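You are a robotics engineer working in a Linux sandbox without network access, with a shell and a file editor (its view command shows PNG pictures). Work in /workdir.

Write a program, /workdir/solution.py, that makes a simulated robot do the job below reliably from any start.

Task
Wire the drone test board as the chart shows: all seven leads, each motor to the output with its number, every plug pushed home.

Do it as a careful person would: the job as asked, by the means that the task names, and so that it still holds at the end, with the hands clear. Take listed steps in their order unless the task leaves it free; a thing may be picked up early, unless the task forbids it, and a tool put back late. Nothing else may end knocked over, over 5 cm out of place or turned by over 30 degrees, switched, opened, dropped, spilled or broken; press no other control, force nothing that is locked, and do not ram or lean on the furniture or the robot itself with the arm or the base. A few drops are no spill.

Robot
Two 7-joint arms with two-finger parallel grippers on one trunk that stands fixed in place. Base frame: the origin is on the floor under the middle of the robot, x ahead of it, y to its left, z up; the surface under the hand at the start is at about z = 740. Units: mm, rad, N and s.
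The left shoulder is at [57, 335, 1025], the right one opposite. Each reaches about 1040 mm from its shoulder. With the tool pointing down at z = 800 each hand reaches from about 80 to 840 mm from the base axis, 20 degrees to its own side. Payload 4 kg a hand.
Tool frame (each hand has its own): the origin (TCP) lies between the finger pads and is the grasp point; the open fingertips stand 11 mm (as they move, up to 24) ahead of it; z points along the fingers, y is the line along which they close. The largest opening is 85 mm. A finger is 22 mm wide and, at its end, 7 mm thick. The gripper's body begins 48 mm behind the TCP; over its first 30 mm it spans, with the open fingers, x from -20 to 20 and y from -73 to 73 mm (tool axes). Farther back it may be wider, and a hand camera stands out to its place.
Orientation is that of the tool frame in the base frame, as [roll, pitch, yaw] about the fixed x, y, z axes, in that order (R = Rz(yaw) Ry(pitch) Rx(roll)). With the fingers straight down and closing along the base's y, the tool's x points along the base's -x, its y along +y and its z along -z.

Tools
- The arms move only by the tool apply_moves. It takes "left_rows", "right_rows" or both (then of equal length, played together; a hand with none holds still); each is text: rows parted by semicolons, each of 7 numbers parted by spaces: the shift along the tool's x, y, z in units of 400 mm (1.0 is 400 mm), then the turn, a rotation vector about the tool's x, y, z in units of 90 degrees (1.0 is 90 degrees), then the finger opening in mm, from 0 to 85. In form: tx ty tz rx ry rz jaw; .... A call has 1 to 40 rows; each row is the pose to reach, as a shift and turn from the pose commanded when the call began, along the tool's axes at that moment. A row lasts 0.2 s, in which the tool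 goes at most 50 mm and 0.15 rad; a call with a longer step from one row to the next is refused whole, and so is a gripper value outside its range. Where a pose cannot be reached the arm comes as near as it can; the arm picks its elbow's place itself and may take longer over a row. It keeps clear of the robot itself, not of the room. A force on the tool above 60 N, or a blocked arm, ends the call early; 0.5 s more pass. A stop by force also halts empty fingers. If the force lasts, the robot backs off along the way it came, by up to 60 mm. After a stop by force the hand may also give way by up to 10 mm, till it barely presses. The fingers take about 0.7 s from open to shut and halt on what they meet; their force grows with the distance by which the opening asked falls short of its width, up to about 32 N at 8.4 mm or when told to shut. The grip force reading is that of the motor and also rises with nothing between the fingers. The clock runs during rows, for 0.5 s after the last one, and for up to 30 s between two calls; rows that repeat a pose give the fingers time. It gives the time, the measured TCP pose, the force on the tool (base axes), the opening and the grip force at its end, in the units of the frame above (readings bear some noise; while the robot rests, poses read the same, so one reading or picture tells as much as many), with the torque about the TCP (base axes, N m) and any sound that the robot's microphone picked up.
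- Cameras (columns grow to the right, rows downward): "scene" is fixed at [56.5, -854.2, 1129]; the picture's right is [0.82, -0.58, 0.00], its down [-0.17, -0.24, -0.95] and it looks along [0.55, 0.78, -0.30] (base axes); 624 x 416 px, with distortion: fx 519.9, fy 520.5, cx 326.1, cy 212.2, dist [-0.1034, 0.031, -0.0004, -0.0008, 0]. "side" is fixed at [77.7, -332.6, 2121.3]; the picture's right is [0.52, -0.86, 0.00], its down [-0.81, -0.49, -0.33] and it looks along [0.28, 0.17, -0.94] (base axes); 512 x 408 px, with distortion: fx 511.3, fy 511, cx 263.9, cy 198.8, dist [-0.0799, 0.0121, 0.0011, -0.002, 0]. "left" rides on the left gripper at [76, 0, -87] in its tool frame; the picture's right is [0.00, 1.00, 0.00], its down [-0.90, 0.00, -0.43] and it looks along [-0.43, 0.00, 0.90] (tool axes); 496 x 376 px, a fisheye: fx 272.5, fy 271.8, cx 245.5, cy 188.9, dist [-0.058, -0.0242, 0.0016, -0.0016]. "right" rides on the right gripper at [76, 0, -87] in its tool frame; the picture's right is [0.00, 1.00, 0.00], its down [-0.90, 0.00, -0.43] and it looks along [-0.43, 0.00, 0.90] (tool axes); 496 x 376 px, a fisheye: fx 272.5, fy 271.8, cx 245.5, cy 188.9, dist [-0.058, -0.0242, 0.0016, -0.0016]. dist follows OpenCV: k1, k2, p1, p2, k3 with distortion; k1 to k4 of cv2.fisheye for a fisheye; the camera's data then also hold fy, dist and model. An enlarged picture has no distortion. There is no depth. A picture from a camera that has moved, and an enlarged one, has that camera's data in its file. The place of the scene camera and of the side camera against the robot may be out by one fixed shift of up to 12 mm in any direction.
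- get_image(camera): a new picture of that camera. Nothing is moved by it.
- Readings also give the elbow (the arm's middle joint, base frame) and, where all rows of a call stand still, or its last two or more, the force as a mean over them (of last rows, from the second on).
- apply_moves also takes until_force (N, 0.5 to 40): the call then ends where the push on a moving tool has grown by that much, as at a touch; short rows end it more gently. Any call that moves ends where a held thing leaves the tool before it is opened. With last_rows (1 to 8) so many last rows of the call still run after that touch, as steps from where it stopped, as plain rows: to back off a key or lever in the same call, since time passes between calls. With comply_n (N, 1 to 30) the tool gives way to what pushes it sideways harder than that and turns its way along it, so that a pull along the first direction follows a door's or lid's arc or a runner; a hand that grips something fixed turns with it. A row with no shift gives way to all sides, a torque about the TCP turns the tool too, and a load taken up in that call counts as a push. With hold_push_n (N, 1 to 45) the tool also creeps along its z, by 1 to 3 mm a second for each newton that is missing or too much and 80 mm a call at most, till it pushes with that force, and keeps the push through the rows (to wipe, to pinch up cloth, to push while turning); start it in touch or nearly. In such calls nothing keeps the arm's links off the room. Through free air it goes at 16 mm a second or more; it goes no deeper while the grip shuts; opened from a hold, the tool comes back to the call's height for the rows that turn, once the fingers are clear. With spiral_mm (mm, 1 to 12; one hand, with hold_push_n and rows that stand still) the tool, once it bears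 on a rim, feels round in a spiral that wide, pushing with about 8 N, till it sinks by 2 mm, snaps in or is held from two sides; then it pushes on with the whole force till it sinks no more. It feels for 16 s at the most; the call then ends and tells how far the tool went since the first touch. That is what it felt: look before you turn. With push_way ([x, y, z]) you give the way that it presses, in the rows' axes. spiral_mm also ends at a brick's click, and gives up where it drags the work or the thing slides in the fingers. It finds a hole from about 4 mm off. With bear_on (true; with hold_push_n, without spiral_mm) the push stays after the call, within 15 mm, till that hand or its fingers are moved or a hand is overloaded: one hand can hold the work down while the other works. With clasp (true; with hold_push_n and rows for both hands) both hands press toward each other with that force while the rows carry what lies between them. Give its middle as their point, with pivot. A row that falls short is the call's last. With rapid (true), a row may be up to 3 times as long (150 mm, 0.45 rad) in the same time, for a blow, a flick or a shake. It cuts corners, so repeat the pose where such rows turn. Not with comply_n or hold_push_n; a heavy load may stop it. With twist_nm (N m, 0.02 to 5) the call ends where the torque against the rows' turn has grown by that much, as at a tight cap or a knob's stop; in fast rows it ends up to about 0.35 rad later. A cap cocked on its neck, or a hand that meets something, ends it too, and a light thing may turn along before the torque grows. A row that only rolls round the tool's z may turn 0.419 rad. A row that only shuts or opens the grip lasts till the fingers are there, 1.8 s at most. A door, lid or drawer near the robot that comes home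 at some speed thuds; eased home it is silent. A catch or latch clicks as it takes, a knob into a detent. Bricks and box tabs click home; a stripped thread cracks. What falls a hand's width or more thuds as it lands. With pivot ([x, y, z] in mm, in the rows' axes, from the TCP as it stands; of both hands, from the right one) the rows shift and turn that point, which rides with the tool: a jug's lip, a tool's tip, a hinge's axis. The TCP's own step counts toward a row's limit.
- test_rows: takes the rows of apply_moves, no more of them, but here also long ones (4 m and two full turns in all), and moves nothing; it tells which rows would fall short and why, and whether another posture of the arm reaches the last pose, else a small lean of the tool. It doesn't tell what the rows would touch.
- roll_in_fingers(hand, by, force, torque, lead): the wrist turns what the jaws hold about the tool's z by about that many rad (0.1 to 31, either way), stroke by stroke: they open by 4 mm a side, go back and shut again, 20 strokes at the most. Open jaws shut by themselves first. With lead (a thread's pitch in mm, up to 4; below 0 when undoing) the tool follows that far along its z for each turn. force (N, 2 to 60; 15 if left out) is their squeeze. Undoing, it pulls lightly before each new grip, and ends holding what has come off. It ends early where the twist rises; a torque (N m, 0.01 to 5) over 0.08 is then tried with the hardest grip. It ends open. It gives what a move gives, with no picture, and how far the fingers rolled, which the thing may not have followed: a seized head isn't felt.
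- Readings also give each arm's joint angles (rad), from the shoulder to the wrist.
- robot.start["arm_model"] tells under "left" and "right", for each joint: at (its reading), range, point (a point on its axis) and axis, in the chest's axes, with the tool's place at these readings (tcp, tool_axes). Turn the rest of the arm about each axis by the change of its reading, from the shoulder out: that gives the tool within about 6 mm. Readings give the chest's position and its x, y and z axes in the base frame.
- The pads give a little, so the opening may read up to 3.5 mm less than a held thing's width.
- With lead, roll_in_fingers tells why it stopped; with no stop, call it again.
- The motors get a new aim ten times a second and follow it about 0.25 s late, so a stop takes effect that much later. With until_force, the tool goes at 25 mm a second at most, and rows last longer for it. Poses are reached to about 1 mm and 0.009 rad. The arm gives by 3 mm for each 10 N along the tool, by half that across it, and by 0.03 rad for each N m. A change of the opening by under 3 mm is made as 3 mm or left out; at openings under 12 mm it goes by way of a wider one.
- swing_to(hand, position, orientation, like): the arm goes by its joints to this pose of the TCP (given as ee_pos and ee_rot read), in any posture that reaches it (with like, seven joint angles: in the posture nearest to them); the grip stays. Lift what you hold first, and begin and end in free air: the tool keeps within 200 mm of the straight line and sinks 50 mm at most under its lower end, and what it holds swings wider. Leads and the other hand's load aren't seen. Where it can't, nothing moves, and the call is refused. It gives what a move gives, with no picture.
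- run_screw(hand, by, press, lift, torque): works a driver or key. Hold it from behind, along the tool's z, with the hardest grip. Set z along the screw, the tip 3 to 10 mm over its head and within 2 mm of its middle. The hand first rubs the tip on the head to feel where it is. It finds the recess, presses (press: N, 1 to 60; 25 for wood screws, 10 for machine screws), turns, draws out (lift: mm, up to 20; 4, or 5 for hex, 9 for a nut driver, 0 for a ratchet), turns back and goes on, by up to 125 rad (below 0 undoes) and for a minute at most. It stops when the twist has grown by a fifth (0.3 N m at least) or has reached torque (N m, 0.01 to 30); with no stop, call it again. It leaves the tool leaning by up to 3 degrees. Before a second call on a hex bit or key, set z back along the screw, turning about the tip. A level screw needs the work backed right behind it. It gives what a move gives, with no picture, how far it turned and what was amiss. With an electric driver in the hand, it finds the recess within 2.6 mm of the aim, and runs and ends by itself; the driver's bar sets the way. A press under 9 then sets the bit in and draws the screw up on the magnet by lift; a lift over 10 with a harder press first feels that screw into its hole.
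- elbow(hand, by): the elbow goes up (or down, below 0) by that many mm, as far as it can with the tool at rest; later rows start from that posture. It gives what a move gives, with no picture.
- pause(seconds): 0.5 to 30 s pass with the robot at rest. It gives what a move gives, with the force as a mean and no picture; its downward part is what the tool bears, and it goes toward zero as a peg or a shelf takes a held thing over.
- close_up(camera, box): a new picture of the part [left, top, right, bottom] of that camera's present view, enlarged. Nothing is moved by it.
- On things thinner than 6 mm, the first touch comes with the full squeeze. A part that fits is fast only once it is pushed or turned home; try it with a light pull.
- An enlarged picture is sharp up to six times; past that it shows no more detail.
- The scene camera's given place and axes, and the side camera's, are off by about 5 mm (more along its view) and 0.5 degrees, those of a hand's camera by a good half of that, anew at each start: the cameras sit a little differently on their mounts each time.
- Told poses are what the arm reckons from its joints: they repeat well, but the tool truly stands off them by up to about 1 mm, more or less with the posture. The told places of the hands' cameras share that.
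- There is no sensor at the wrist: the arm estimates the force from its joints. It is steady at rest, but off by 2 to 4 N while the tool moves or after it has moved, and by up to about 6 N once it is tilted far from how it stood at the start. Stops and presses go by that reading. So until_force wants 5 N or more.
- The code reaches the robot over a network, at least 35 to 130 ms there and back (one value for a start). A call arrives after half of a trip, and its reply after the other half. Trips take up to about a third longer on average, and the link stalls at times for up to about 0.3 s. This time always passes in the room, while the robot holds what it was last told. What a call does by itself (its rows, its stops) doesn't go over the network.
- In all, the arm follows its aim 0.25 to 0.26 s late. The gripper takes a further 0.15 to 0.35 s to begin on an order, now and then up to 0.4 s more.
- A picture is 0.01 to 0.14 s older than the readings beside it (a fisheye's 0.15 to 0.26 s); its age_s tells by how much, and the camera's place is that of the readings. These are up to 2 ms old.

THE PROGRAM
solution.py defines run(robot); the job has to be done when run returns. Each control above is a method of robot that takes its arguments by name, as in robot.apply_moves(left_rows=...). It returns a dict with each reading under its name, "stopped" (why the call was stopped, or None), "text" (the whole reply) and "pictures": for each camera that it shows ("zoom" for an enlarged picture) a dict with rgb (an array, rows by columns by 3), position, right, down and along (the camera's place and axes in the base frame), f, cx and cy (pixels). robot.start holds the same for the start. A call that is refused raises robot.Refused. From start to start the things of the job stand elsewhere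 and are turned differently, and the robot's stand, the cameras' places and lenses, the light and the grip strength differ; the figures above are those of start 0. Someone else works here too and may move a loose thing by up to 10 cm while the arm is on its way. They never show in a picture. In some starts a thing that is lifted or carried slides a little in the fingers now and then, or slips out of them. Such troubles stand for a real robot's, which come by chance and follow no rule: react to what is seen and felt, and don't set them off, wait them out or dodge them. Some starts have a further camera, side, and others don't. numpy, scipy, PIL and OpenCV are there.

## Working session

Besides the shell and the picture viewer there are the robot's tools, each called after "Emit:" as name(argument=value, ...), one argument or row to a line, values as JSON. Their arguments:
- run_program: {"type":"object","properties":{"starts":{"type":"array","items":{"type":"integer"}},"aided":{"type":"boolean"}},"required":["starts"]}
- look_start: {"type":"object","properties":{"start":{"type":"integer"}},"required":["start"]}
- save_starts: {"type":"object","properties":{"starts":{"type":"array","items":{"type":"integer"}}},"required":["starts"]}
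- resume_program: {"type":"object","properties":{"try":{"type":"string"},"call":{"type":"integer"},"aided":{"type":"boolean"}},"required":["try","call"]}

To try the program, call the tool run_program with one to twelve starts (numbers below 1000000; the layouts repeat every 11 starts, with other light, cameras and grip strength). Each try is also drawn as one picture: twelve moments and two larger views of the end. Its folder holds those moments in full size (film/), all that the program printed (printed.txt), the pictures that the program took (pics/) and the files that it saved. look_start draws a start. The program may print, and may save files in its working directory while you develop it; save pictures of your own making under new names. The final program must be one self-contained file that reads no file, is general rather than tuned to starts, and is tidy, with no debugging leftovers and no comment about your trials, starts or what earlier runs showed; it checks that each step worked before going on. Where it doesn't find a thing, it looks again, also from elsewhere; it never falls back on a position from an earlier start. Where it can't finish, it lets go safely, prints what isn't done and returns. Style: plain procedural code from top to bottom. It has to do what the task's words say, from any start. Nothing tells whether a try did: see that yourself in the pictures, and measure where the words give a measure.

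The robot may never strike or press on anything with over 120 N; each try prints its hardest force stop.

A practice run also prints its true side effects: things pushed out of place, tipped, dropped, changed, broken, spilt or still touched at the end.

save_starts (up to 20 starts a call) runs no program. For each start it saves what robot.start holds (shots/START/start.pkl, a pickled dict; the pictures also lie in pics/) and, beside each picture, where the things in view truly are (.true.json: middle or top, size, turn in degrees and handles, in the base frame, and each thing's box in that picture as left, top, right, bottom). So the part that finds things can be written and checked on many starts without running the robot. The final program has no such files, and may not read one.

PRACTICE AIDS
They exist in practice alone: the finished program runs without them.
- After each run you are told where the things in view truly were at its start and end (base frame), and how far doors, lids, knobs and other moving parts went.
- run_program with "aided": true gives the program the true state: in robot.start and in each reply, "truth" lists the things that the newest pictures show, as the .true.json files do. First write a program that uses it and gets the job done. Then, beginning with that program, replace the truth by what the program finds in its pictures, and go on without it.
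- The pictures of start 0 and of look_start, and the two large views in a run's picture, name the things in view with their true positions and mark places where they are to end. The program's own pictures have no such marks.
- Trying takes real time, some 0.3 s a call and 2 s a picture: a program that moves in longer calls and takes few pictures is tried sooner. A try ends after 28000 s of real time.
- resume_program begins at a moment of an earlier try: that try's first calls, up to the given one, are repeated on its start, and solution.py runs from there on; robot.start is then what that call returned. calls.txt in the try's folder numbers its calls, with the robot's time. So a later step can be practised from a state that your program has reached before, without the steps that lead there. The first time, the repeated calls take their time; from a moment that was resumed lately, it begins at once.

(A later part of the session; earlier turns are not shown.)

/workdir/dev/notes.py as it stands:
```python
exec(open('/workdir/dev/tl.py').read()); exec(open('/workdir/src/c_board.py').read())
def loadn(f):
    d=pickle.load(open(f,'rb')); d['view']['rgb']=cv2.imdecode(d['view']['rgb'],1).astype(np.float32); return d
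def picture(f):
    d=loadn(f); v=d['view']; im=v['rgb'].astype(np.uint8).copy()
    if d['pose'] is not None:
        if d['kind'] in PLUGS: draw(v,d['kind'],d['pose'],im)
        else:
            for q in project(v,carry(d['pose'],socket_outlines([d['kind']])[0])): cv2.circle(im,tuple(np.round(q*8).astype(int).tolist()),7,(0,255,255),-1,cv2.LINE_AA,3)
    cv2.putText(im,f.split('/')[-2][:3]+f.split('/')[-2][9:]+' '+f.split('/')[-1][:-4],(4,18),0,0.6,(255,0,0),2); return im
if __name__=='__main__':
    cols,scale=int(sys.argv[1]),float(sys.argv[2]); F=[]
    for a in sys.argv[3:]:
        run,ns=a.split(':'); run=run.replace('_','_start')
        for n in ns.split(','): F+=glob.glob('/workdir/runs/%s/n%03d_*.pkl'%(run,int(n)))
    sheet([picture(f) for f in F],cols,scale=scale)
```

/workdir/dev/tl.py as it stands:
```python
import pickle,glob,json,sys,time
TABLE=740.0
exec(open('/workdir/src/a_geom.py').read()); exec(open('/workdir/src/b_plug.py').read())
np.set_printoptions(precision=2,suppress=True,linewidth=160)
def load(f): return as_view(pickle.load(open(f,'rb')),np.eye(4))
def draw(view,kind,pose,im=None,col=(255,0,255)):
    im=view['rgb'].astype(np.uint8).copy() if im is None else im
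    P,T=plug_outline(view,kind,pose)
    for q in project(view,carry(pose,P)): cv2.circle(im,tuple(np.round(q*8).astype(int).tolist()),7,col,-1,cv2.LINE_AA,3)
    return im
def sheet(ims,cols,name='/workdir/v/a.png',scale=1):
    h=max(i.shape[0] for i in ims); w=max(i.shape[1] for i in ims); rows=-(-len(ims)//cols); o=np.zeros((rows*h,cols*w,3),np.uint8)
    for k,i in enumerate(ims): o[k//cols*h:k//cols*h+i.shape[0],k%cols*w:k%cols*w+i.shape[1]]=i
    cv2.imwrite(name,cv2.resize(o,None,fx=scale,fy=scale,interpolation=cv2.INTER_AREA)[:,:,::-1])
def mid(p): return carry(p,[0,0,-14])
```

```bash
cd /workdir && sed -n 1,420p src/e_task.py
```

```text
# ---------------------------------------------------------------- taking a lead up
# A plug is pushed in from the plugging grip: the fingers on its narrow sides, the tool leaning by LEAN
# from its axis so that the cable passes the gripper and the camera sees the pins. A lying plug can't
# be gripped so; a hanging one can. So one hand lifts the lead and the hands take turns at its hanging end.
# A hand's grip is None, "flat" (as taken from the table), "good" (the plugging grip) or "poor" (slid).

LEAN = 32.0
PLUGGING_GRIP = inverse(frame([0, 0, -19], turn(Y, -LEAN)) @ frame([0, 0, -13]))
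FINGER_REACH = 23.0
STRIP_X = 445.0
STANDBY = 140.0
OVER_LEADS = 190.0
TWISTS = (-45.0, 70.0)


def on_board(rig, points):
    """Whether points lie on the board or behind it, where the chart stands."""
    x, y, _ = np.moveaxis(carry(inverse(rig.board), points), -1, 0)
    return (x > -BOARD_HALF[0]) & (abs(y) < BOARD_HALF[1])


def above(rig, hand, place, height):
    """The upright pose over a place at this height above the table, or the nearest that the arm reaches."""
    return within_reach(hand, frame([*place[:2], rig.table + height], DOWN))


def lifted(rig, pose, height):
    """The pose straight over another, at this height above the table."""
    return shifted(pose, (rig.table + height - pose[2, 3]) * Z)


def times_near(places, place):
    return sum(np.linalg.norm(place - other) < 16 for other in places)


def lying_plugs(rig, hand, on_edge, least):
    """What may be plugs of the wanted kind on the table under a hand's camera, as (merit, place) pairs."""
    view = look(rig, hand)
    poses = [lying(rig.lead, view["pose"][:3, 3] + 80 * X, rig.table, a, on_edge) for a in range(0, 360, 12)]
    found = [(score, middle(plug))
             for score, plug in search_plug(view, rig.lead, poses, Z, 300, 0.8, cable=22, count=10)]
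    note(rig, "survey", view, found=[(round(s, 2), *np.round(p[:2]).tolist()) for s, p in found if s > 0.15])
    eye = view["pose"][:3, 3]
    return [(score - 0.25 * ramp(place[0], 560, 700) - 0.1 * times_near(rig.visited, place), place)
            for score, place in found if score > least and not any(
                on_board(rig, place + (eye - place) * height / (eye[2] - rig.table)) for height in (0, 30, 60))]


def crowding(rig, view, spot, width):
    """How much lies where the open fingers go to both sides of a spot: 0 for bare table. The board counts
    most, and so does a spot at which the fingers have missed before."""
    along, across, side = np.meshgrid(np.arange(-13, 14.0), np.arange(5, 15.0) + width / 2, (-1, 1))
    points = carry(spot, np.stack([along, side * across, 0 * along], axis=-1)).reshape(-1, 2, 3)
    bare = colour_maps(view, project(view, points))["table"] > 0.3
    tried = sum(np.exp(-np.sum((inverse(spot) @ grasp)[:2, 3] ** 2 / [150, 25])) for grasp in rig.missed)
    return 2 * np.mean(~bare) + 10 * np.mean(on_board(rig, points)) + tried


def examine_lying(rig, place):
    """Looks at a place from close by with the nearer hand: the plug that lies there and how to grip it, or None."""
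    kind, hand = rig.lead, "left" if place[1] > rig.board[1, 3] else "right"
    rig.visited.append(place)
    rig.jaw[hand] = 35
    move(rig, {hand: [above(rig, hand, place, 225)], OTHER[hand]: [rest_pose(OTHER[hand])]}, settle=0)
    move(rig, {hand: [above(rig, hand, place, 105)]}, settle=2)
    view = look(rig, hand, place, 60)
    fits = []
    for on_edge in (False, True):
        poses = [lying(kind, place, rig.table, a, on_edge) for a in range(0, 360, 10)]
        (score, rough), = search_plug(view, kind, poses, Z, 20, 1.6, cable=16, count=1)
        spread = [4, 1, 4, 5, 10, 5] if on_edge else [1, 4, 4, 10, 5, 5]
        for start in (spun(rough, a) for a in (-6, 0, 6) if score > 0.1):
            plug, share = fit_plug([view], kind, start, start, spread, (3, 2, 1.2, 0.6, 0.4))
            fits.append((share + 0.5 * score - 0.1 * on_edge, on_edge, plug))
    merit, on_edge, plug = max(fits, key=lambda fit: fit[0], default=(0, False, None))
    note(rig, "lying", view, kind, plug, merits=np.array([f[0] for f in fits]), edge=on_edge, band=fits and band_side(view, plug))
    if merit < 0.55 or on_board(rig, middle(plug)):
        return None
    width = PLUGS[kind]["body"][0 if on_edge else 1]
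    centre = frame([*middle(plug)[:2], rig.table + 8], turn(Z, heading(plug[:3, 2]) - 180) @ DOWN)
    crowded = {(x, y): crowding(rig, view, centre @ frame([x, y, 0]), width)
               for x in range(-16, 21, 4) for y in (-4, 0, 4)}
    x, y = min(crowded, key=lambda shift: crowded[shift] + (shift[0] / 32) ** 2 + (shift[1] / 14) ** 2)
    note(rig, "room", crowded=crowded[x, y], shift=(x, y))
    grasp = centre @ frame([x, y, 8 - FINGER_REACH - (2 if crowded[x, y] < 0.05 else 5.2)])
    if apart(within_reach(hand, grasp), grasp)[0] > 0:
        return None
    handy = kind != "red" or on_edge or band_side(view, plug) < 0
    misses = sum(apart(grasp, other)[0] < 40 for other in rig.missed)
    return SimpleNamespace(hand=hand, grasp=grasp, width=width, doubt=2 * (misses // 3) + (not handy))


def find_lead(rig):
    """A plug of the wanted kind on the table: if possible one that the fingers have not kept missing and,
    of a red lead, the end whose band suits the hand-over."""
    seen, doubtful = [], []
    for hand in HANDS:
        take_posture(rig, hand)
        set_elbow(rig, hand, 78)
    for on_edge, least in ((False, 0.2), (True, 0.2), (False, 0.08)):
        for x, y in ((505, 310), (440, 140), (600, 340), (450, 470)):
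            rig.jaw.update(left=85, right=85)
            move(rig, {hand: [frame([x, SIDE[hand] * y, 965], DOWN)] for hand in HANDS})
            found = [pair for hand in HANDS for pair in lying_plugs(rig, hand, on_edge, least)]
            for _, place in sorted(found, key=lambda pair: -pair[0]):
                if times_near(seen, place):
                    continue
                seen.append(place)
                plug = examine_lying(rig, place)
                if plug and not plug.doubt:
                    return plug
                doubtful += [(plug.doubt, place)] if plug else []
                move(rig, {hand: [above(rig, hand, tool(rig, hand)[:3, 3], 225)] for hand in HANDS}, settle=0)
        plug = doubtful and examine_lying(rig, min(doubtful, key=lambda pair: pair[0])[1])
        if plug:
            return plug
    rig.stuck += 3
    raise Trouble(f"no {rig.lead} lead is to be seen")


def pick_up(rig):
    """Finds a lead on the table and lifts it by one plug."""
    plug = find_lead(rig)
    hand, grasp = plug.hand, plug.grasp
    rig.jaw[hand] = plug.width + 12
    wrist = np.degrees(joints(rig, hand)[6])
    roll = np.degrees(rotvec(tool(rig, hand)[:3, :3].T @ grasp[:3, :3])[2])
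    roll = SIDE[hand] * (wrap(wrist + SIDE[hand] * roll) - wrist)
    halfway = rolled(frame([*grasp[:2, 3], tool(rig, hand)[2, 3] - 20], tool(rig, hand)[:3, :3]), roll)[0]
    move(rig, {hand: [within_reach(hand, halfway), shifted(grasp, 40 * Z), shifted(grasp, 16 * Z)]})
    move(rig, {hand: [grasp]}, step=8, until_force=8)
    low_enough = tool(rig, hand)[2, 3] <= rig.table + FINGER_REACH + 7.5
    if not (low_enough and 8 < set_jaw(rig, hand, 0) < PLUGS[rig.lead]["body"][1] + 5):
        rig.missed.append(grasp)
        raise Trouble("the fingers missed the lying plug")
    rig.grip[hand] = "flat"
    along_cable = -grasp[:3, 0] * [1, 1, 0]
    wrist = np.degrees(joints(rig, hand)[6])
    slack = frame([0, 0, 0], turn(Z, SIDE[hand] * (np.clip(wrist, -140, 120) - wrist)))
    move(rig, {hand: [within_reach(hand, shifted(grasp @ slack, rise * Z + ahead * along_cable))
                      for rise, ahead in ((40, 0), (170, 90), (330, 110))]}, step=35, settle=0)
    bring_round(rig, hand)


def bring_round(rig, hand):
    """Turns a lifted lead where it hangs, which sheds any lead that lay across it, and carries it round the board."""
    at = tool(rig, hand)
    x, y, _ = carry(at, [-100, 0, 0])
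    aside = np.clip(SIDE[hand] * (y - rig.board[1, 3]) + 100, 370, 520)
    place = [np.clip(x, 540, 630), rig.board[1, 3] + SIDE[hand] * aside, rig.table + 350]
    if abs(wrap(heading(-at[:3, 0]) + SIDE[hand] * 45)) > 90:
        with suppress(Trouble):
            move(rig, {hand: [frame(place, at[:3, :3])]}, settle=0)
        set_elbow(rig, hand, 80)
        unwind(rig, hand)
        move(rig, {hand: [frame(place, DOWN)]}, settle=0)
        set_elbow(rig, hand, 80)
    corner = [STRIP_X + 5, SIDE[hand] * 390, rig.table + 350]
    move(rig, {hand: [within_reach(hand, frame(place, facing(hand))), frame(corner, facing(hand))]}, step=35, settle=0)


# ---------------------------------------------------------------- handing it over

def facing(hand):
    """The axes of a hanging plug that this hand can take from its own side."""
    return turn(Z, -SIDE[hand] * 90) @ DOWN


def grip_width(rig, hand):
    return PLUGS[rig.kind[hand]]["body"][1]


def on_plug(rig, hand):
    """Whether the fingers' opening is that of the plugging grip."""
    return abs(opening(rig, hand) - grip_width(rig, hand)) < 1.5


def hanging_place(rig, hand):
    """Where this hand takes the plug that hangs from the other."""
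    return np.array([STRIP_X, SIDE[hand] * 30, rig.table + (90 if rig.grip[OTHER[hand]] == "flat" else 170)])


def upturned(hand, tilt, bearing, roll):
    """A plugging grip whose plug points upward but for a tilt toward a bearing, counted from the hanging plug."""
    way = turn(Z, -SIDE[hand] * bearing) @ X
    axes = turn(np.cross(Z, way), tilt) @ turn(Z, SIDE[hand] * roll)
    return grasp_pose(plug_at(0.9 * tilt * way + (288 - tilt ** 2 / 150) * Z, axes))


def passage(rig, hand):
    """The pose through which a hand turns its plug up or down without straightening its wrist."""
    return shifted(upturned(hand, 85, 15, 100), [STRIP_X, -SIDE[hand] * 30, rig.table + 90])


def showing_pose(rig, hand, twist=0.0):
    """Where a hand holds its plug so that the lead's other plug hangs in front of the board, twisted so far."""
    place = frame(hanging_place(rig, OTHER[hand]), turn(Z, -SIDE[hand] * twist))
    if rig.grip[hand] == "flat":
        return place @ frame([0, SIDE[hand] * 100, 255], facing(hand))
    return shifted(place @ upturned(hand, 25, 28, 90), (12 + 0.2 * max(twist, 0)) * X)


def points_down(rig, hand):
    return tool(rig, hand)[2, 2] < -0.4


def grasp_pose(plug, back=0.0, lean=LEAN):
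    """The tool's pose that has a plug in the plugging grip, or stands so far back from that."""
    return plug @ frame([0, 0, -19], turn(Y, -lean)) @ frame([0, 0, -13 - back])


def approach(rig, hand, pose):
    """Turns an empty hand round the hanging plug to a pose, in stages, with its elbow set anew before each."""
    start = tool(rig, hand)
    stages = int(apart(start, pose)[1] // 32) + 1
    for stage in range(1, stages + 1):
        if joints(rig, hand)[5] > 0:
            raise Trouble(f"the {hand} wrist has turned over")
        set_elbow(rig, hand, 88)
        move(rig, {hand: [between(start, pose, stage / stages)]}, settle=2 * (stage == stages))


def hanging_spots(view, kind, expected):
    """What may be the hanging plug in a view, as (score, pose) pairs; it is looked for at several distances."""
    way = unit(view["pose"][:3, 3] - middle(expected))
    spots = []
    for nearer in (-20, 20, 60, 100):
        poses = leaning(shifted(expected, nearer * way), (0, 25, 50), (0, 60, 120))
        spots += search_plug(view, kind, poses, Z, 105 - nearer / 3, 1.0, cable=8, count=3)
    return spots


def watch_hanging(rig, hand, expected):
    """Waits till the hanging plug has stopped swinging; gives a view of it and the spots where it may be."""
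    seconds = 6.0
    for _ in range(6):
        wait(rig, seconds)
        views = []
        for _ in range(3):
            views.append(look(rig, hand, middle(expected), 100))
            time.sleep(0.2)
        spots = hanging_spots(views[0], rig.kind[hand], expected)
        _, rough = max(spots, key=lambda spot: spot[0])
        places = [middle(search_plug(view, rig.kind[hand], [rough], Z, 40, 1.4, cable=8)[0][1]) for view in views]
        swing = np.linalg.norm(np.ptp(places, axis=0))
        note(rig, "hanging", views[0], rig.kind[hand], rough, swing=swing, score=_)
        if swing < 2.5:
            return views[2], spots
        seconds = float(np.clip(3 * np.log(swing / 1.5), 2, 8))
    raise Trouble("the hanging plug does not come to rest")


def likely_places(rig, expected, sightings):
    """Where the spots of the newest (view, spots) pair cross earlier ones: the best three (place, earlier view)."""
    view, spots = sightings[-1]
    matches = []
    for earlier, earlier_spots in sightings[:-1]:
        for (score, plug), (other_score, other) in product(spots, earlier_spots):
            place, miss = crossing([earlier, view], [middle(other), middle(plug)])
            doubt = (miss / 5) ** 2 + sum(np.sum((place - middle(p)) ** 2) for p in (other, plug)) / 70 ** 2
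            if place[2] > rig.table + 60 and np.linalg.norm(place - middle(expected)) < 130:
                matches.append((score * other_score * np.exp(-doubt), place, earlier))
    best = []
    for merit, place, earlier in sorted(matches, key=lambda match: -match[0]):
        if merit > 0.005 and not times_near([pair[0] for pair in best], place):
            best.append((place, earlier))
    return best[:3]


def locate_hanging(rig, hand, expected):
    """The pose of the hanging plug from views from two sides, and these views; a third side is tried if need be."""
    kind = rig.kind[hand]
    sightings = [watch_hanging(rig, hand, expected)]
    for degrees in (28, 14):
        approach(rig, hand, grasp_pose(spun(expected, SIDE[hand] * degrees), STANDBY))
        view = look(rig, hand, middle(expected), 100)
        note(rig, "wide", view)
        sightings.append((view, hanging_spots(view, kind, expected)))
        for place, earlier in likely_places(rig, expected, sightings):
            upright, views = plug_at(place, expected[:3, :3]), [earlier, look(rig, hand, place, 45)]
            plug, share = plug_in_views(views, kind, upright, (0,))
            if share < 0.75:
                plug, share = plug_in_views(views, kind, upright, (0, 16, 32, 48, 64, 80))
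            note(rig, "second", views[1], kind, plug, share=share)
            if share > 0.5:
                band = sum(band_side(view, plug) for view in views)
                backwards = band < 0 if kind == "red" else abs(wrap(turned_away(hand, plug) + 5)) > 90
                return plug @ frame([0, 0, 0], turn(Z, 180 * backwards)), views
    raise Trouble("the hanging plug is not to be made out")


def turned_away(hand, plug):
    """By how many degrees a hanging plug is turned from facing a hand toward facing the robot."""
    return SIDE[hand] * wrap(heading(plug[:3, 1]) - heading(facing(hand)[:, 1]))


def plug_in_hand(rig, hand, view):
    """Measures anew how a hand holds its plug, which may have slid between the pads."""
    at = tool(rig, hand)
    plug, share = fit_held(view, rig.kind[hand], at @ rig.held[hand])
    note(rig, "held", view, rig.kind[hand], plug, share=share, moved=inverse(at @ rig.held[hand]) @ plug, grip=inverse(at @ PLUGGING_GRIP) @ plug)
    rig.held[hand] = inverse(at) @ plug
    slide = (inverse(PLUGGING_GRIP) @ rig.held[hand])[2, 3]
    pivot = apart(PLUGGING_GRIP, rig.held[hand])[1]
    good = on_plug(rig, hand) and share > 0.5 and -4.5 < slide < 8 and pivot < 17
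    rig.grip[hand] = "good" if good else "poor"


def check_held(rig, hand):
    plug_in_hand(rig, hand, look(rig, hand, middle(tool(rig, hand) @ rig.held[hand]), 30))


def straighten(rig, hand, plug):
    """Takes a plug that hangs askew from a bend in its cable, bends the taut cable the other way and lets go."""
    upright = turn(Z, -SIDE[hand] * 10) @ facing(hand)
    x, y, z = upright.T @ plug[:3, 2]
    ahead, aside = kink = np.degrees([np.arctan2(-x, z), np.arcsin(y)])
    over_ahead, over_aside = unit(kink) * min(12 + 0.8 * np.linalg.norm(kink), 38)
    lean = np.clip(48 + 0.6 * ahead, 28, 65)
    grasp = frame(middle(plug), upright @ turn(X, -np.clip(0.6 * aside, -25, 25)) @ turn(Y, -lean)) @ frame([0, 0, -13])
    root = frame(13 * Z - 21 * turn(Y, lean - ahead) @ Z)
    slant = max(lean - ahead - over_ahead, 18)
    axes = upright @ turn(X, 0.5 * over_aside) @ turn(Y, -np.clip(slant, 25, 60))
    way = axes @ turn(Y, slant) @ turn(X, -over_aside) @ Z
    bent = frame(middle(plug) + 251 * Z + 225 * way, axes) @ inverse(root)
    straight = frame(middle(plug) + 21 * Z, upright @ turn(Y, -min(lean - ahead, 60))) @ inverse(root)
    rig.jaw[hand] = 60
    approach(rig, hand, grasp @ frame([0, 0, -70]))
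    set_elbow(rig, hand)
    move(rig, {hand: [grasp]}, step=25)
    if set_jaw(rig, hand, 0) < 2:
        raise Trouble("the fingers missed the hanging plug")
    move(rig, {hand: [bent]}, step=20)
    move(rig, {hand: [shifted(bent, 30 * way)]}, step=2.5, until_force=5)
    move(rig, {hand: [bent, straight]}, step=20)
    set_jaw(rig, hand, 85)
    move(rig, {hand: [straight @ frame([0, 0, -100])]}, settle=0)
    set_elbow(rig, hand)


def take_hanging(rig, hand):
    """This hand takes the plug that hangs from the other hand, in the plugging grip."""
    holder = OTHER[hand]
    held_across = is_across(rig.kind[holder]) and rig.grip[holder] != "flat"
    twist = TWISTS[1] if is_across(rig.kind[hand]) else TWISTS[0] if held_across else 0
    expected = spun(plug_at(hanging_place(rig, hand), facing(hand)), SIDE[hand] * (-14, 8, -30)[rig.stuck % 3])
    rig.jaw[hand] = 85
    for _ in range(6):
        move(rig, {holder: [showing_pose(rig, holder, twist)], hand: [grasp_pose(expected, STANDBY)]}, step=35, ease=5)
        plug, views = locate_hanging(rig, hand, expected)
        away = turned_away(hand, plug)
        ahead, aside = np.degrees(np.arcsin(-plug[2, :2]))
        note(rig, "pose", away=away, ahead=ahead, aside=aside)
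        if not -35 < away < 50 and plug[2, 2] < -0.8:
            untwisted = wrap(away - twist) if rig.lead == "red" else (away - twist + 95) % 180 - 95
            wanted = np.clip(untwisted, -10, 25) - untwisted
            twist = np.clip(wanted, *TWISTS)
            if abs(wanted - twist) > 22:
                rig.stuck += 3
                raise Trouble("the hanging plug faces the wrong way")
        elif -21 < ahead < min(28, 32 - 0.4 * away) and abs(aside) < 22:
            break
        else:
            straighten(rig, hand, plug)
    else:
        raise Trouble("the hanging plug does not come to hang straight")
    rig.jaw[hand] = 60
    lean = LEAN + np.clip(ahead, -11, 22) - ahead
    approach(rig, hand, grasp_pose(plug, 55, lean))
    views.append(look(rig, hand, middle(plug), 34))
    plug, share = fit_plug(views, rig.kind[hand], plug, plug, [2, 2, 2, 2, 2, 6])
    note(rig, "closer", views[2], rig.kind[hand], plug, share=share)
    if share < 0.42:
        raise Trouble("the hanging plug's pose is not to be made out")
    move(rig, {hand: [grasp_pose(plug, 25, lean), grasp_pose(plug, 0, lean)]}, step=20)
    grip = inverse(tool(rig, hand)) @ plug
    set_jaw(rig, hand, 0)
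    if not on_plug(rig, hand):
        raise Trouble("the fingers missed the hanging plug")
    rig.held[hand] = plug_at(middle(grip) * [1, 0, 1], turn(Y, np.degrees(np.arctan2(grip[0, 2], grip[2, 2]))))
    check_held(rig, hand)
    turn_down(rig, holder)


def turn_down(rig, hand):
    """If this hand holds its plug upward, turns it down again, while the other hand follows with the other plug."""
    if not points_down(rig, hand):
        other = OTHER[hand]
        goal = side_by_side(rig, other)[0]
        move(rig, {hand: [shifted(showing_pose(rig, hand), -20 * Z)],
                   other: [shifted(between(tool(rig, other), goal, 0.5), 20 * Z)]}, settle=0)
        set_elbow(rig, hand, 82)
        move(rig, {hand: [passage(rig, hand), side_by_side(rig, hand)[0]], other: [goal, goal]}, settle=0)


def let_hang(rig, hand):
    """This hand lets its plug go, slanting down, while the other hand takes over holding the lead up."""
    holder = OTHER[hand]
    set_elbow(rig, holder, 97)
    midway = passage(rig, holder)
    lowering = [frame([STRIP_X + 5, SIDE[hand] * y, rig.table + z], facing(hand) @ turn(Y, -lean))
                for y, z, lean in ((170, 225, 0), (150, 185, 25), (95, 205, 45))]
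    move(rig, {holder: [shifted(between(tool(rig, holder), midway, 0.5), 20 * X), midway, showing_pose(rig, holder)],
               hand: lowering})
    set_jaw(rig, hand, 60)
    rig.grip[hand] = None
    move(rig, {hand: [lowering[-1] @ frame([0, 0, -70])]}, settle=0)


def put_down(rig, hand):
    """Lays the lead that hangs from this hand out beside the board, trailing it away from the table's edge."""
    if not points_down(rig, hand):
        move(rig, {hand: [showing_pose(rig, hand), passage(rig, hand), in_front(rig, hand)]}, step=30, settle=0)
    lane = frame([450, rig.board[1, 3] + SIDE[hand] * 370, rig.table], turn(Z, SIDE[hand] * 10))
    path = [within_reach(hand, lane @ frame([ahead, 0, height], turn(Z, 180) @ DOWN))
            for ahead, height in ((100, 340), (110, 280), (190, 230), (250, 140), (270, 45))]
    corner = frame([STRIP_X + 40, SIDE[hand] * 300, rig.table + 345], facing(hand))
    move(rig, {hand: [corner, between(corner, path[0], 0.5), path[0]]}, step=25, ease=5)
    wait(rig, 8)
```

```bash
cd /workdir && sed -n 420,800p src/e_task.py; cat src/z_debug.py
```

```text
    wait(rig, 8)
    with suppress(Trouble):
        move(rig, {hand: path[1:]}, step=20)
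    withdraw(rig, hand)


# ---------------------------------------------------------------- plugging in

def over(rig, hand, socket, height):
    """The tool's pose that holds its plug straight over a socket, the tip that high above it."""
    return shifted(socket, (PLUGS[rig.kind[hand]]["nose"] + height) * Z) @ inverse(rig.held[hand])


def side_by_side(rig, hand):
    """A hand's poses from the hand-over till it stands beside the other, its plug turned as its socket."""
    swing = 0 if is_across(rig.kind[hand]) else SIDE[hand] * 90
    return [grasp_pose(frame([x, SIDE[hand] * 88, rig.table + z], turn(Z, share * swing) @ facing(hand)))
            for x, z, share in ((460, 170, 0), (475, 210, 0.5), (510, 240, 1))]


def press(rig, hand, socket):
    """Pushes the held plug straight into a socket, step by step, feeling for the hole if it bears on the rim,
    and eases off. Tells whether it snapped, and the gap left."""
    def tip():
        return carry(tool(rig, hand) @ rig.held[hand], [0, 0, PLUGS[rig.kind[hand]]["nose"]])

    def go(goal):
        play(rig, {hand: aim}, {hand: [between(aim, goal, 0.5), goal]})
        return tool(rig, hand) if rig.reading["stopped"] else goal

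    move(rig, {hand: [over(rig, hand, socket, 1.5)]}, step=5)
    aim, idle, felt = tool(rig, hand), force(rig, hand), False
    note(rig, "above", tip=tip() - socket[:3, 3])
    shift = (socket[:3, 3] - tip()) * [0.5, 0.5, 1] - 8 * Z
    snaps = rig.sounds.count("snap")
    for _ in range(18):
        tilt = rotvec(socket[:3, :3] @ (tool(rig, hand) @ rig.held[hand])[:3, :3].T)
        lever = carry(aim @ rig.held[hand], [0, 0, PLUGS[rig.kind[hand]]["nose"]])
        righting = Rotation.from_rotvec(0.6 * np.clip(tilt, -0.03, 0.03)).as_matrix()
        aim = go(frame(lever + shift, righting) @ frame(-lever) @ aim)
        push = force(rig, hand) - idle
        note(rig, "push", tip=tip() - socket[:3, 3], force=push, tilt=np.degrees(tilt))
        if rig.sounds.count("snap") > snaps or push[2] > 38 or rig.reading["stopped"]:
            break
        if push[2] > 9 and tip()[2] > socket[2, 3] - 3.2 and not felt:
            play(rig, {hand: aim}, {hand: [aim] * 3}, hold_push_n=12, spiral_mm=4,
                 push_way=[float(v) for v in aim[:3, :3].T @ -Z])
            aim, felt, push = tool(rig, hand), True, force(rig, hand) - idle
            note(rig, "spiral", tip=tip() - socket[:3, 3], force=push)
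        shift = 0.2 * push * [1, 1, 0] - 4.5 * Z
    go(tool(rig, hand))
    note(rig, "eased", tip=tip() - socket[:3, 3], force=force(rig, hand) - idle, grip=rig.reading[hand + "_finger_force"])
    return rig.sounds.count("snap") > snaps, (tool(rig, hand) @ rig.held[hand])[2, 3] - socket[2, 3]


def pull_out(rig, hand):
    """Draws the held plug straight out of its socket."""
    move(rig, {hand: [shifted(tool(rig, hand), 50 * Z)]}, step=5, settle=3)


def push_in(rig, hand):
    """Pushes the plug that this hand holds over its socket home, lets it go and draws back."""
    name = rig.socket[hand]
    set_elbow(rig, hand, 80)
    for lean in (0, 4, -4):
        socket = socket_pose(rig.board, name)
        move(rig, {hand: [over(rig, hand, socket, 12)]}, step=25, settle=2)
        view = look(rig, hand, socket[:3, 3] + 25 * Z, 40)
        plug_in_hand(rig, hand, view)
        if rig.grip[hand] != "good":
            raise Trouble("the plug has slid in the fingers")
        spread = np.array([0.65, 0.65, 0.7, 0.1, 0.1, 0.3])
        seen, share = board_in_view(view, rig.board, [name], spread, (1.5, 1, 0.6, 0.4))
        note(rig, "socket", view, name, seen, share=share, off=socket_pose(seen, name)[:3, 3] - socket[:3, 3])
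        if share > 0.6:
            socket = socket_pose(seen, name)
        snapped, gap = press(rig, hand, socket @ frame([0, 0, 0], turn(Y, lean)))
        if snapped and gap > 2.1 and rig.redone.count(name) < 2:
            rig.redone.append(name)
            pull_out(rig, hand)
            raise Trouble(f"something keeps the plug {gap:.0f} mm off {name}")
        if snapped:
            break
    else:
        move(rig, {hand: [over(rig, hand, socket_pose(rig.board, name), 12)]}, step=10)
        rig.grip[hand] = "poor"
        raise Trouble(f"the plug did not snap into {name}")
    rig.seated.add(name)
    rig.grip[hand] = None
    set_jaw(rig, hand, grip_width(rig, hand) + 14)
    at = tool(rig, hand)
    move(rig, {hand: [at @ frame([0, 0, -45]), shifted(at @ frame([0, 0, -130]), 50 * Z)]}, settle=0)
    move(rig, {hand: [rest_pose(hand)]}, settle=0)
    note(rig, "seated " + name)


def plug_first(rig, hand):
    """Both hands carry the lead to the board; this one plugs its end in while the other waits at the side."""
    move(rig, {hand: side_by_side(rig, hand) for hand in HANDS})
    for each in HANDS:
        set_elbow(rig, each, 75)
        check_held(rig, each)
        if rig.grip[each] != "good":
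            raise Trouble("a plug has slid in the fingers")
    waiter = OTHER[hand]
    socket = socket_pose(rig.board, rig.socket[hand])
    aside = frame(socket[:3, 3] + [-25, SIDE[waiter] * 170, 0], socket_pose(rig.board, rig.socket[waiter])[:3, :3])
    move(rig, {hand: [over(rig, hand, socket, OVER_LEADS)], waiter: [over(rig, waiter, aside, OVER_LEADS)]}, settle=0)
    move(rig, {hand: [over(rig, hand, socket, 45)], waiter: [over(rig, waiter, aside, 60)]}, settle=0)
    push_in(rig, hand)


def plug_second(rig, hand):
    """Lifts the lead's second plug over the leads that are in place, and plugs it in."""
    move(rig, {hand: [over(rig, hand, socket_pose(rig.board, rig.socket[hand]), 90)]}, settle=0)
    push_in(rig, hand)


def unplug(rig, hand):
    """Pulls this hand's plug out again in the plugging grip, so that the lead's other end can be taken up anew."""
    name = rig.socket[hand]
    socket = socket_pose(rig.board, name)
    rig.held[hand] = PLUGGING_GRIP
    rig.jaw[hand] = grip_width(rig, hand) + 14
    move(rig, {hand: [shifted(grasp_pose(socket, 130), 50 * Z)]}, settle=0)
    set_elbow(rig, hand, 80)
    move(rig, {hand: [grasp_pose(socket, 45), grasp_pose(socket, 15)]}, step=25)
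    move(rig, {hand: [grasp_pose(socket)]}, step=8, until_force=12)
    rig.held[hand] = inverse(tool(rig, hand)) @ socket
    if set_jaw(rig, hand, 0) < 2:
        rig.seated.discard(name)
    if not on_plug(rig, hand):
        raise Trouble(f"the fingers missed the plug in {name}")
    rig.grip[hand] = "good"
    rig.seated.discard(name)
    pull_out(rig, hand)
    check_held(rig, hand)
    raise_lead(rig, hand)


def in_front(rig, hand):
    """Where a plugging grip holds a lead up in front of the board, plug down."""
    return grasp_pose(frame([STRIP_X + 20, SIDE[hand] * 40, rig.table + 330], facing(hand)))


def raise_lead(rig, hand):
    """Lifts the lead in a plugging grip clear of the board, brings it to the front and turns the plug up."""
    at = tool(rig, hand)
    if points_down(rig, hand):
        set_elbow(rig, hand, 90)
        move(rig, {hand: [within_reach(hand, lifted(rig, at, 400)), in_front(rig, hand)]}, step=25, settle=0)
        set_elbow(rig, hand, 95)
    move(rig, {hand: [passage(rig, hand)] * int(at[2, 2] < 0.4) + [showing_pose(rig, hand)]}, step=25, settle=0)


# ---------------------------------------------------------------- the job

def measure_tints(rig):
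    """Learns how the table top looks to each hand's camera, whatever the cast of the light and of that camera."""
    move(rig, {hand: [rest_pose(hand)] for hand in HANDS})
    patch = np.mgrid[-90:151:4, -130:131:4, 0:1].reshape(3, 1, -1).T
    for hand in HANDS:
        view = look(rig, hand)
        pixels = project(view, patch + lifted(rig, tool(rig, hand), 0)[:3, 3])
        rig.tints[hand] = lit_tints(tints(sample(view["rgb"], pixels))[:, 0])
        note(rig, "tints", view, tints=rig.tints[hand])


def measure_board(rig):
    """Finds the board, and from three views of it with each hand how the hands' cameras truly sit."""
    for hand, x, y in (("right", 520, -120), ("left", 520, 100), ("right", 600, -250), ("left", 600, 250)):
        move(rig, {hand: [frame([x, y, 1010], DOWN)]})
        board = search_board(look(rig, hand), rig.table + SOCKET_HEIGHT)
        if board is not None:
            break
        move(rig, {hand: [rest_pose(hand)]})
    else:
        raise Trouble("the board is not to be seen")
    sights = []
    for hand in (hand, OTHER[hand]):
        for axes in (turn(Z, -SIDE[hand] * 70) @ DOWN, turn(Z, SIDE[hand] * 25) @ DOWN, DOWN @ turn(Y, -LEAN)):
            move(rig, {hand: [aimed_at(rig, hand, board[:3, 3], axes, 230)]}, settle=3)
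            view = look(rig, hand)
            rough = search_board(view, board[2, 3])
            if rough is not None:
                seen, share = board_in_view(view, rough, SOCKETS, np.array([8, 8, 8, 1, 1, 3]), (4, 3, 2, 1.2, 1))
                note(rig, "sight", share=share)
                if share > 0.55:
                    sights.append((hand, view["told"], seen))
        move(rig, {hand: [rest_pose(hand)]})
    if len(sights) < 3:
        raise Trouble("the board's sockets are not to be made out")
    rig.board, rig.mount = solve_mounts(sights, board)
    rig.table = rig.board[2, 3] - SOCKET_HEIGHT
    note(rig, "board", board=rig.board, left=rig.mount["left"], right=rig.mount["right"])


def holders(rig):
    """The hands that still hold something; a grip whose opening has changed counts as poor."""
    for hand in HANDS:
        if rig.grip[hand] and opening(rig, hand) < 2:
            rig.grip[hand] = None
        elif rig.grip[hand] == "good" and not on_plug(rig, hand):
            rig.grip[hand] = "poor"
    return [hand for hand in HANDS if rig.grip[hand]]


def regroup(rig, pair):
    """After a mishap, brings the hands to where the next step can begin; if stuck, puts the lead down."""
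    wait(rig, 1)
    holding = holders(rig)
    for hand in HANDS:
        if hand not in holding:
            withdraw(rig, hand)
    if len(holding) == 2:
        for hand in HANDS:
            turn_down(rig, hand)
        if tool(rig, holding[0])[0, 3] > 490 and tool(rig, holding[1])[0, 3] > 490:
            move(rig, {hand: [lifted(rig, tool(rig, hand), 275), *side_by_side(rig, hand)[::-1]] for hand in HANDS},
                 step=30)
        if rig.stuck >= 3:
            let_hang(rig, min(holding, key=lambda hand: rig.grip[hand] == "good"))
            regroup(rig, pair)
    elif holding and rig.seated & set(pair):
        hand, = holding
        move(rig, {hand: [shifted(tool(rig, hand), 30 * Z)]}, step=10)
        if rig.stuck >= 2 or rig.grip[hand] != "good":
            withdraw(rig, hand)
    elif holding:
        hand, = holding
        at = tool(rig, hand)
        if apart(at, showing_pose(rig, hand))[0] > 150 and rig.grip[hand] == "flat":
            move(rig, {hand: [within_reach(hand, lifted(rig, at, 350))]}, step=25, settle=0)
            bring_round(rig, hand)
        elif rig.grip[hand] != "flat":
            raise_lead(rig, hand)
        if rig.stuck >= 3:
            put_down(rig, hand)
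            rig.stuck = 0


def next_step(rig, pair):
    """Does what comes next for a lead, by what the hands hold and what is plugged in."""
    holding = holders(rig)
    done = [hand for hand in HANDS if rig.socket[hand] in rig.seated]
    unfit = [hand for hand in holding if rig.grip[hand] != "good"]
    if done and unfit:
        raise Trouble("the plug has slid in the fingers")
    if done and holding:
        plug_second(rig, holding[0])
    elif done:
        unplug(rig, done[0])
    elif not holding:
        pick_up(rig)
    elif len(holding) == 1:
        take_hanging(rig, OTHER[holding[0]])
    elif unfit:
        let_hang(rig, min(unfit, key=lambda hand: (opening(rig, hand) > 7, rig.grip[hand] != "flat")))
    else:
        plug_first(rig, next(hand for hand in HANDS if rig.socket[hand] == pair[0]))


def wire_lead(rig, pair):
    """Works at one connection till both plugs are home, or till too much has gone wrong. `rig.stuck` grows with
    each mishap that changes nothing; from 3 on, the lead is put down and taken up afresh."""
    second = "left" if SOCKETS[pair[1]][2] >= 0 else "right"
    rig.socket = {OTHER[second]: pair[0], second: pair[1]}
    rig.kind = {hand: SOCKETS[name][0] for hand, name in rig.socket.items()}
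    rig.lead, rig.stuck, rig.visited, rig.missed = SOCKETS[pair[0]][0], 0, [], []
    mishaps, troubled = 0, False
    while mishaps < 14 and rig.stuck < 8 and pair in unfinished(rig):
        state = None
        try:
            if troubled:
                regroup(rig, pair)
            troubled, state = False, (holders(rig), len(rig.seated))
            next_step(rig, pair)
            rig.stuck = 0
        except (Trouble, ValueError) as trouble:
            print(f"{pair[0]} to {pair[1]}: {str(trouble).split(';')[0]}")
            note(rig, "TROUBLE " + str(trouble), grip=rig.grip, stuck=rig.stuck)
            mishaps, troubled = mishaps + 1, True
            rig.stuck = rig.stuck + 1 if state in (None, (holders(rig), len(rig.seated))) else 0
    if troubled:
        let_go(rig, pair)


def let_go(rig, pair):
    """Puts down whatever the hands hold and takes them clear."""
    rig.stuck = 3
    for _ in range(2):
        try:
            return regroup(rig, pair)
        except Trouble as trouble:
            print(f"while letting go: {trouble}")
    for hand in holders(rig):
        with suppress(Trouble):
            at = tool(rig, hand)
            aside = frame([600, rig.board[1, 3] + SIDE[hand] * 370, at[2, 3]], at[:3, :3])
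            move(rig, {hand: [aside, lifted(rig, aside, 90)]}, step=20, until_force=10)
        with suppress(Trouble):
            withdraw(rig, hand)


def shown_home(rig, hand, name):
    """The share of a plug's outline that a hand's camera sees where it lies when the plug is home in this socket."""
    socket = socket_pose(rig.board, name)
    view = look(rig, hand, middle(socket), 40)
    _, share = fit_plug([view], SOCKETS[name][0], socket, socket, [0.7, 0.7, 0.5, 1, 1, 1], (1.5, 1, 0.8))
    note(rig, "inspect", view, SOCKETS[name][0], _, name=name, share=share)
    return share


def check_plugs(rig):
    """Looks from several sides at the plugs that went home. Those that show from none count as out again."""
    shares = {name: [] for name in rig.seated}
    for hand in HANDS:
        own_half = carry(rig.board, [0, SIDE[hand] * 60, 20])
        for axes in (DOWN @ turn(Y, -LEAN), facing(hand) @ turn(Y, -15), DOWN):
            with suppress(Trouble):
                move(rig, {hand: [aimed_at(rig, hand, own_half, axes, 330)]}, settle=3)
                for name in shares:
                    if SIDE[hand] * SOCKETS[name][2] >= 0:
                        shares[name].append(shown_home(rig, hand, name))
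        with suppress(Trouble):
            withdraw(rig, hand)
    for name, seen in shares.items():
        if len(seen) > 1 and max(seen) < 0.33:
            print(f"the plug in {name} has come out")
            rig.seated.discard(name)


def unfinished(rig):
    return [pair for pair in CHART if not rig.seated >= set(pair)]


def start_up(robot):
    """What the program knows as it goes: the newest reading, the board and its filled sockets, and for each hand
    the opening asked, its grip, the held plug's pose in it and the data of its camera."""
    rig = SimpleNamespace(
        robot=robot, reading=robot.start, sounds="", table=740.0, board=None, seated=set(), redone=[],
        jaw=dict.fromkeys(HANDS, 85), grip=dict.fromkeys(HANDS), held=dict.fromkeys(HANDS),
        offset=dict.fromkeys(HANDS, np.zeros(3)), mount=dict.fromkeys(HANDS, np.eye(4)), tints=dict.fromkeys(HANDS),
        lens={}, seat={})
    for hand in HANDS:
        rig.lens[hand] = look(rig, hand)
        rig.seat[hand] = inverse(tool(rig, hand)) @ rig.lens[hand]["told"]
    return rig


def run(robot):
    rig = start_up(robot)
    for _ in range(3):
        try:
            for hand in HANDS:
                take_posture(rig, hand)
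            measure_tints(rig)
            measure_board(rig)
            break
        except Trouble as trouble:
            print(trouble)
    failures = dict.fromkeys(CHART, 0)
    for _ in range(2 * len(CHART) if rig.board is not None else 0):
        pair = min(unfinished(rig), key=failures.get, default=None)
        if pair is None or failures[pair] > 1:
            break
        wire_lead(rig, pair)
        failures[pair] += pair in unfinished(rig)
        if "pop" in rig.sounds or not unfinished(rig):
            rig.sounds = ""
            check_plugs(rig)
    missing = [f"{a} to {b}" for a, b in unfinished(rig)]
    print("Not done: " + ", ".join(missing) if missing else "All seven leads are plugged in.")

# ======== development hooks
import pickle, traceback
np.set_printoptions(precision=2, suppress=True, linewidth=200)
LOG = open("log.txt", "w", buffering=1); NOTE = [0]; CALLS = [0]; TRUTH = [[]]
def log(*a): print(*a, file=LOG)
def fmt(v):
    if isinstance(v, np.ndarray) and v.shape == (4, 4): return str(np.round(np.r_[v[:3, 3], np.degrees(rotvec(v[:3, :3]))], 1))
    return str(np.round(v, 2)) if isinstance(v, (float, np.floating, np.ndarray)) else str(v)
def note(rig, what, view=None, kind=None, pose=None, **kw):
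    s = "t=%.1f c=%d %s " % (rig.reading["t"], CALLS[0], what)
    if view is not None:
        NOTE[0] += 1; name = "n%03d_%s" % (NOTE[0], what); s = name[:4] + " " + s + str(kind) + " "
        im = view["rgb"].astype(np.uint8)
        pickle.dump(dict(view=dict(view, rgb=cv2.imencode(".png", im)[1]), kind=kind, pose=pose, kw=kw, board=rig.board, seat=rig.seat, table=getattr(rig, "table", 740)), open(name + ".pkl", "wb"))
        if pose is not None and kind in PLUGS:
            s += "at %s axis %s yaw %.0f " % (np.round(middle(pose), 1), pose[:3, 2], heading(pose[:3, 1]) - 90)
            T = [t for t in TRUTH[0] if "plug" in t["name"] and np.linalg.norm(t["centre"] - middle(pose)) < 14]
            if T: s += "TRUE %s tilt %s/%.0f " % (np.round(carry(inverse(pose), T[0]["centre"]) + [0, 0, 13], 1), T[0].get("tilt"), np.degrees(np.arccos(abs(pose[2, 2]))))
    log(s + " ".join("%s=%s" % (k, fmt(v)) for k, v in kw.items()))
def dbg_swivel(r, h):
    R = Rotation.from_euler("xyz", r[h + "_ee_rot"]).as_matrix(); s = np.array([60, SIDE[h] * 335, 1025.]); n = unit(np.array(r[h + "_ee_pos"]) - 309.5 * R[:, 2] - s)
    up = unit(Z - n * n[2]); e = np.array(r[h + "_elbow"]) - s
    return np.degrees(np.arctan2(e @ np.cross(up, n) * SIDE[h], e @ up))
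FAULT = globals().get("FAULT", [])
class Spy:
    def __init__(s, robot): s.robot = robot; s.start = robot.start; s.Refused = robot.Refused
    def __getattr__(s, name):
        def call(**kw):
            if name == "apply_moves" and FAULT:
                hit = FAULT[0](kw)
                if hit:
                    h, k = hit; F = FAULT.pop(); log("INJECT", h, k)
                    for g in HANDS:
                        if g + "_rows" in kw:
                            rows = kw[g + "_rows"].split(";")[:k + 3]
                            if g == h: rows = rows[:k] + [" ".join(r.split()[:6] + ["40"]) for r in rows[k:]]
                            kw[g + "_rows"] = ";".join(rows)
                    call(**kw); call(**{h + "_rows": "0 0 0 0 0 0 40"}); r = dict(call(**{h + "_rows": "0 0 0 0 0 0 0"})); r["stopped"] = "injected: the held thing left the tool"
                    FAULT.append(F); return r
            CALLS[0] += 1
            if CALLS[0] > 1300: raise RuntimeError("call cap")
            try: r = getattr(s.robot, name)(**kw)
            except s.Refused as e: log("  refused", name, e); raise
            if r.get("truth"): TRUTH[0] = r["truth"]
            if "left_ee_pos" in r:
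                hs = [h for h in HANDS if h + "_rows" in kw or kw.get("hand") == h]
                o = {k: v for k, v in kw.items() if "rows" not in k and k not in ("push_way", "like", "orientation")}
                log("  c%d t=%.1f %s %s" % (CALLS[0], r["t"], name[:5], o or ""), " | ".join("%s %s q=%s sw=%.0f F=%s w=%.1f" % (h[0], np.round(r[h + "_ee_pos"], 1), np.round(r[h + "_joint angles"][3:], 1), dbg_swivel(r, h), r[h + "_force"], r[h + "_gripper_width"]) for h in hs))
                for l in r["text"].split("\n"):
                    if l and not l.startswith(("t:", "left_", "right_", "chest", "left joints allow", "right joints allow", "truth")): log("     >>", l[:200])
            return r
        return call
real_run = run
def run(robot):
    t0 = time.time()
    try: real_run(Spy(robot))
    except Exception as e: log(traceback.format_exc()); print("FAILED", repr(e))
    log("real %.0f s" % (time.time() - t0))
```

```bash
cd /workdir && python3 dev/notes.py 3 0.9 043_208:1,2 038_130:1,2 036_117:1,2 040_153:1 039_139:1 038_135:2
```

```text
(no output)
```

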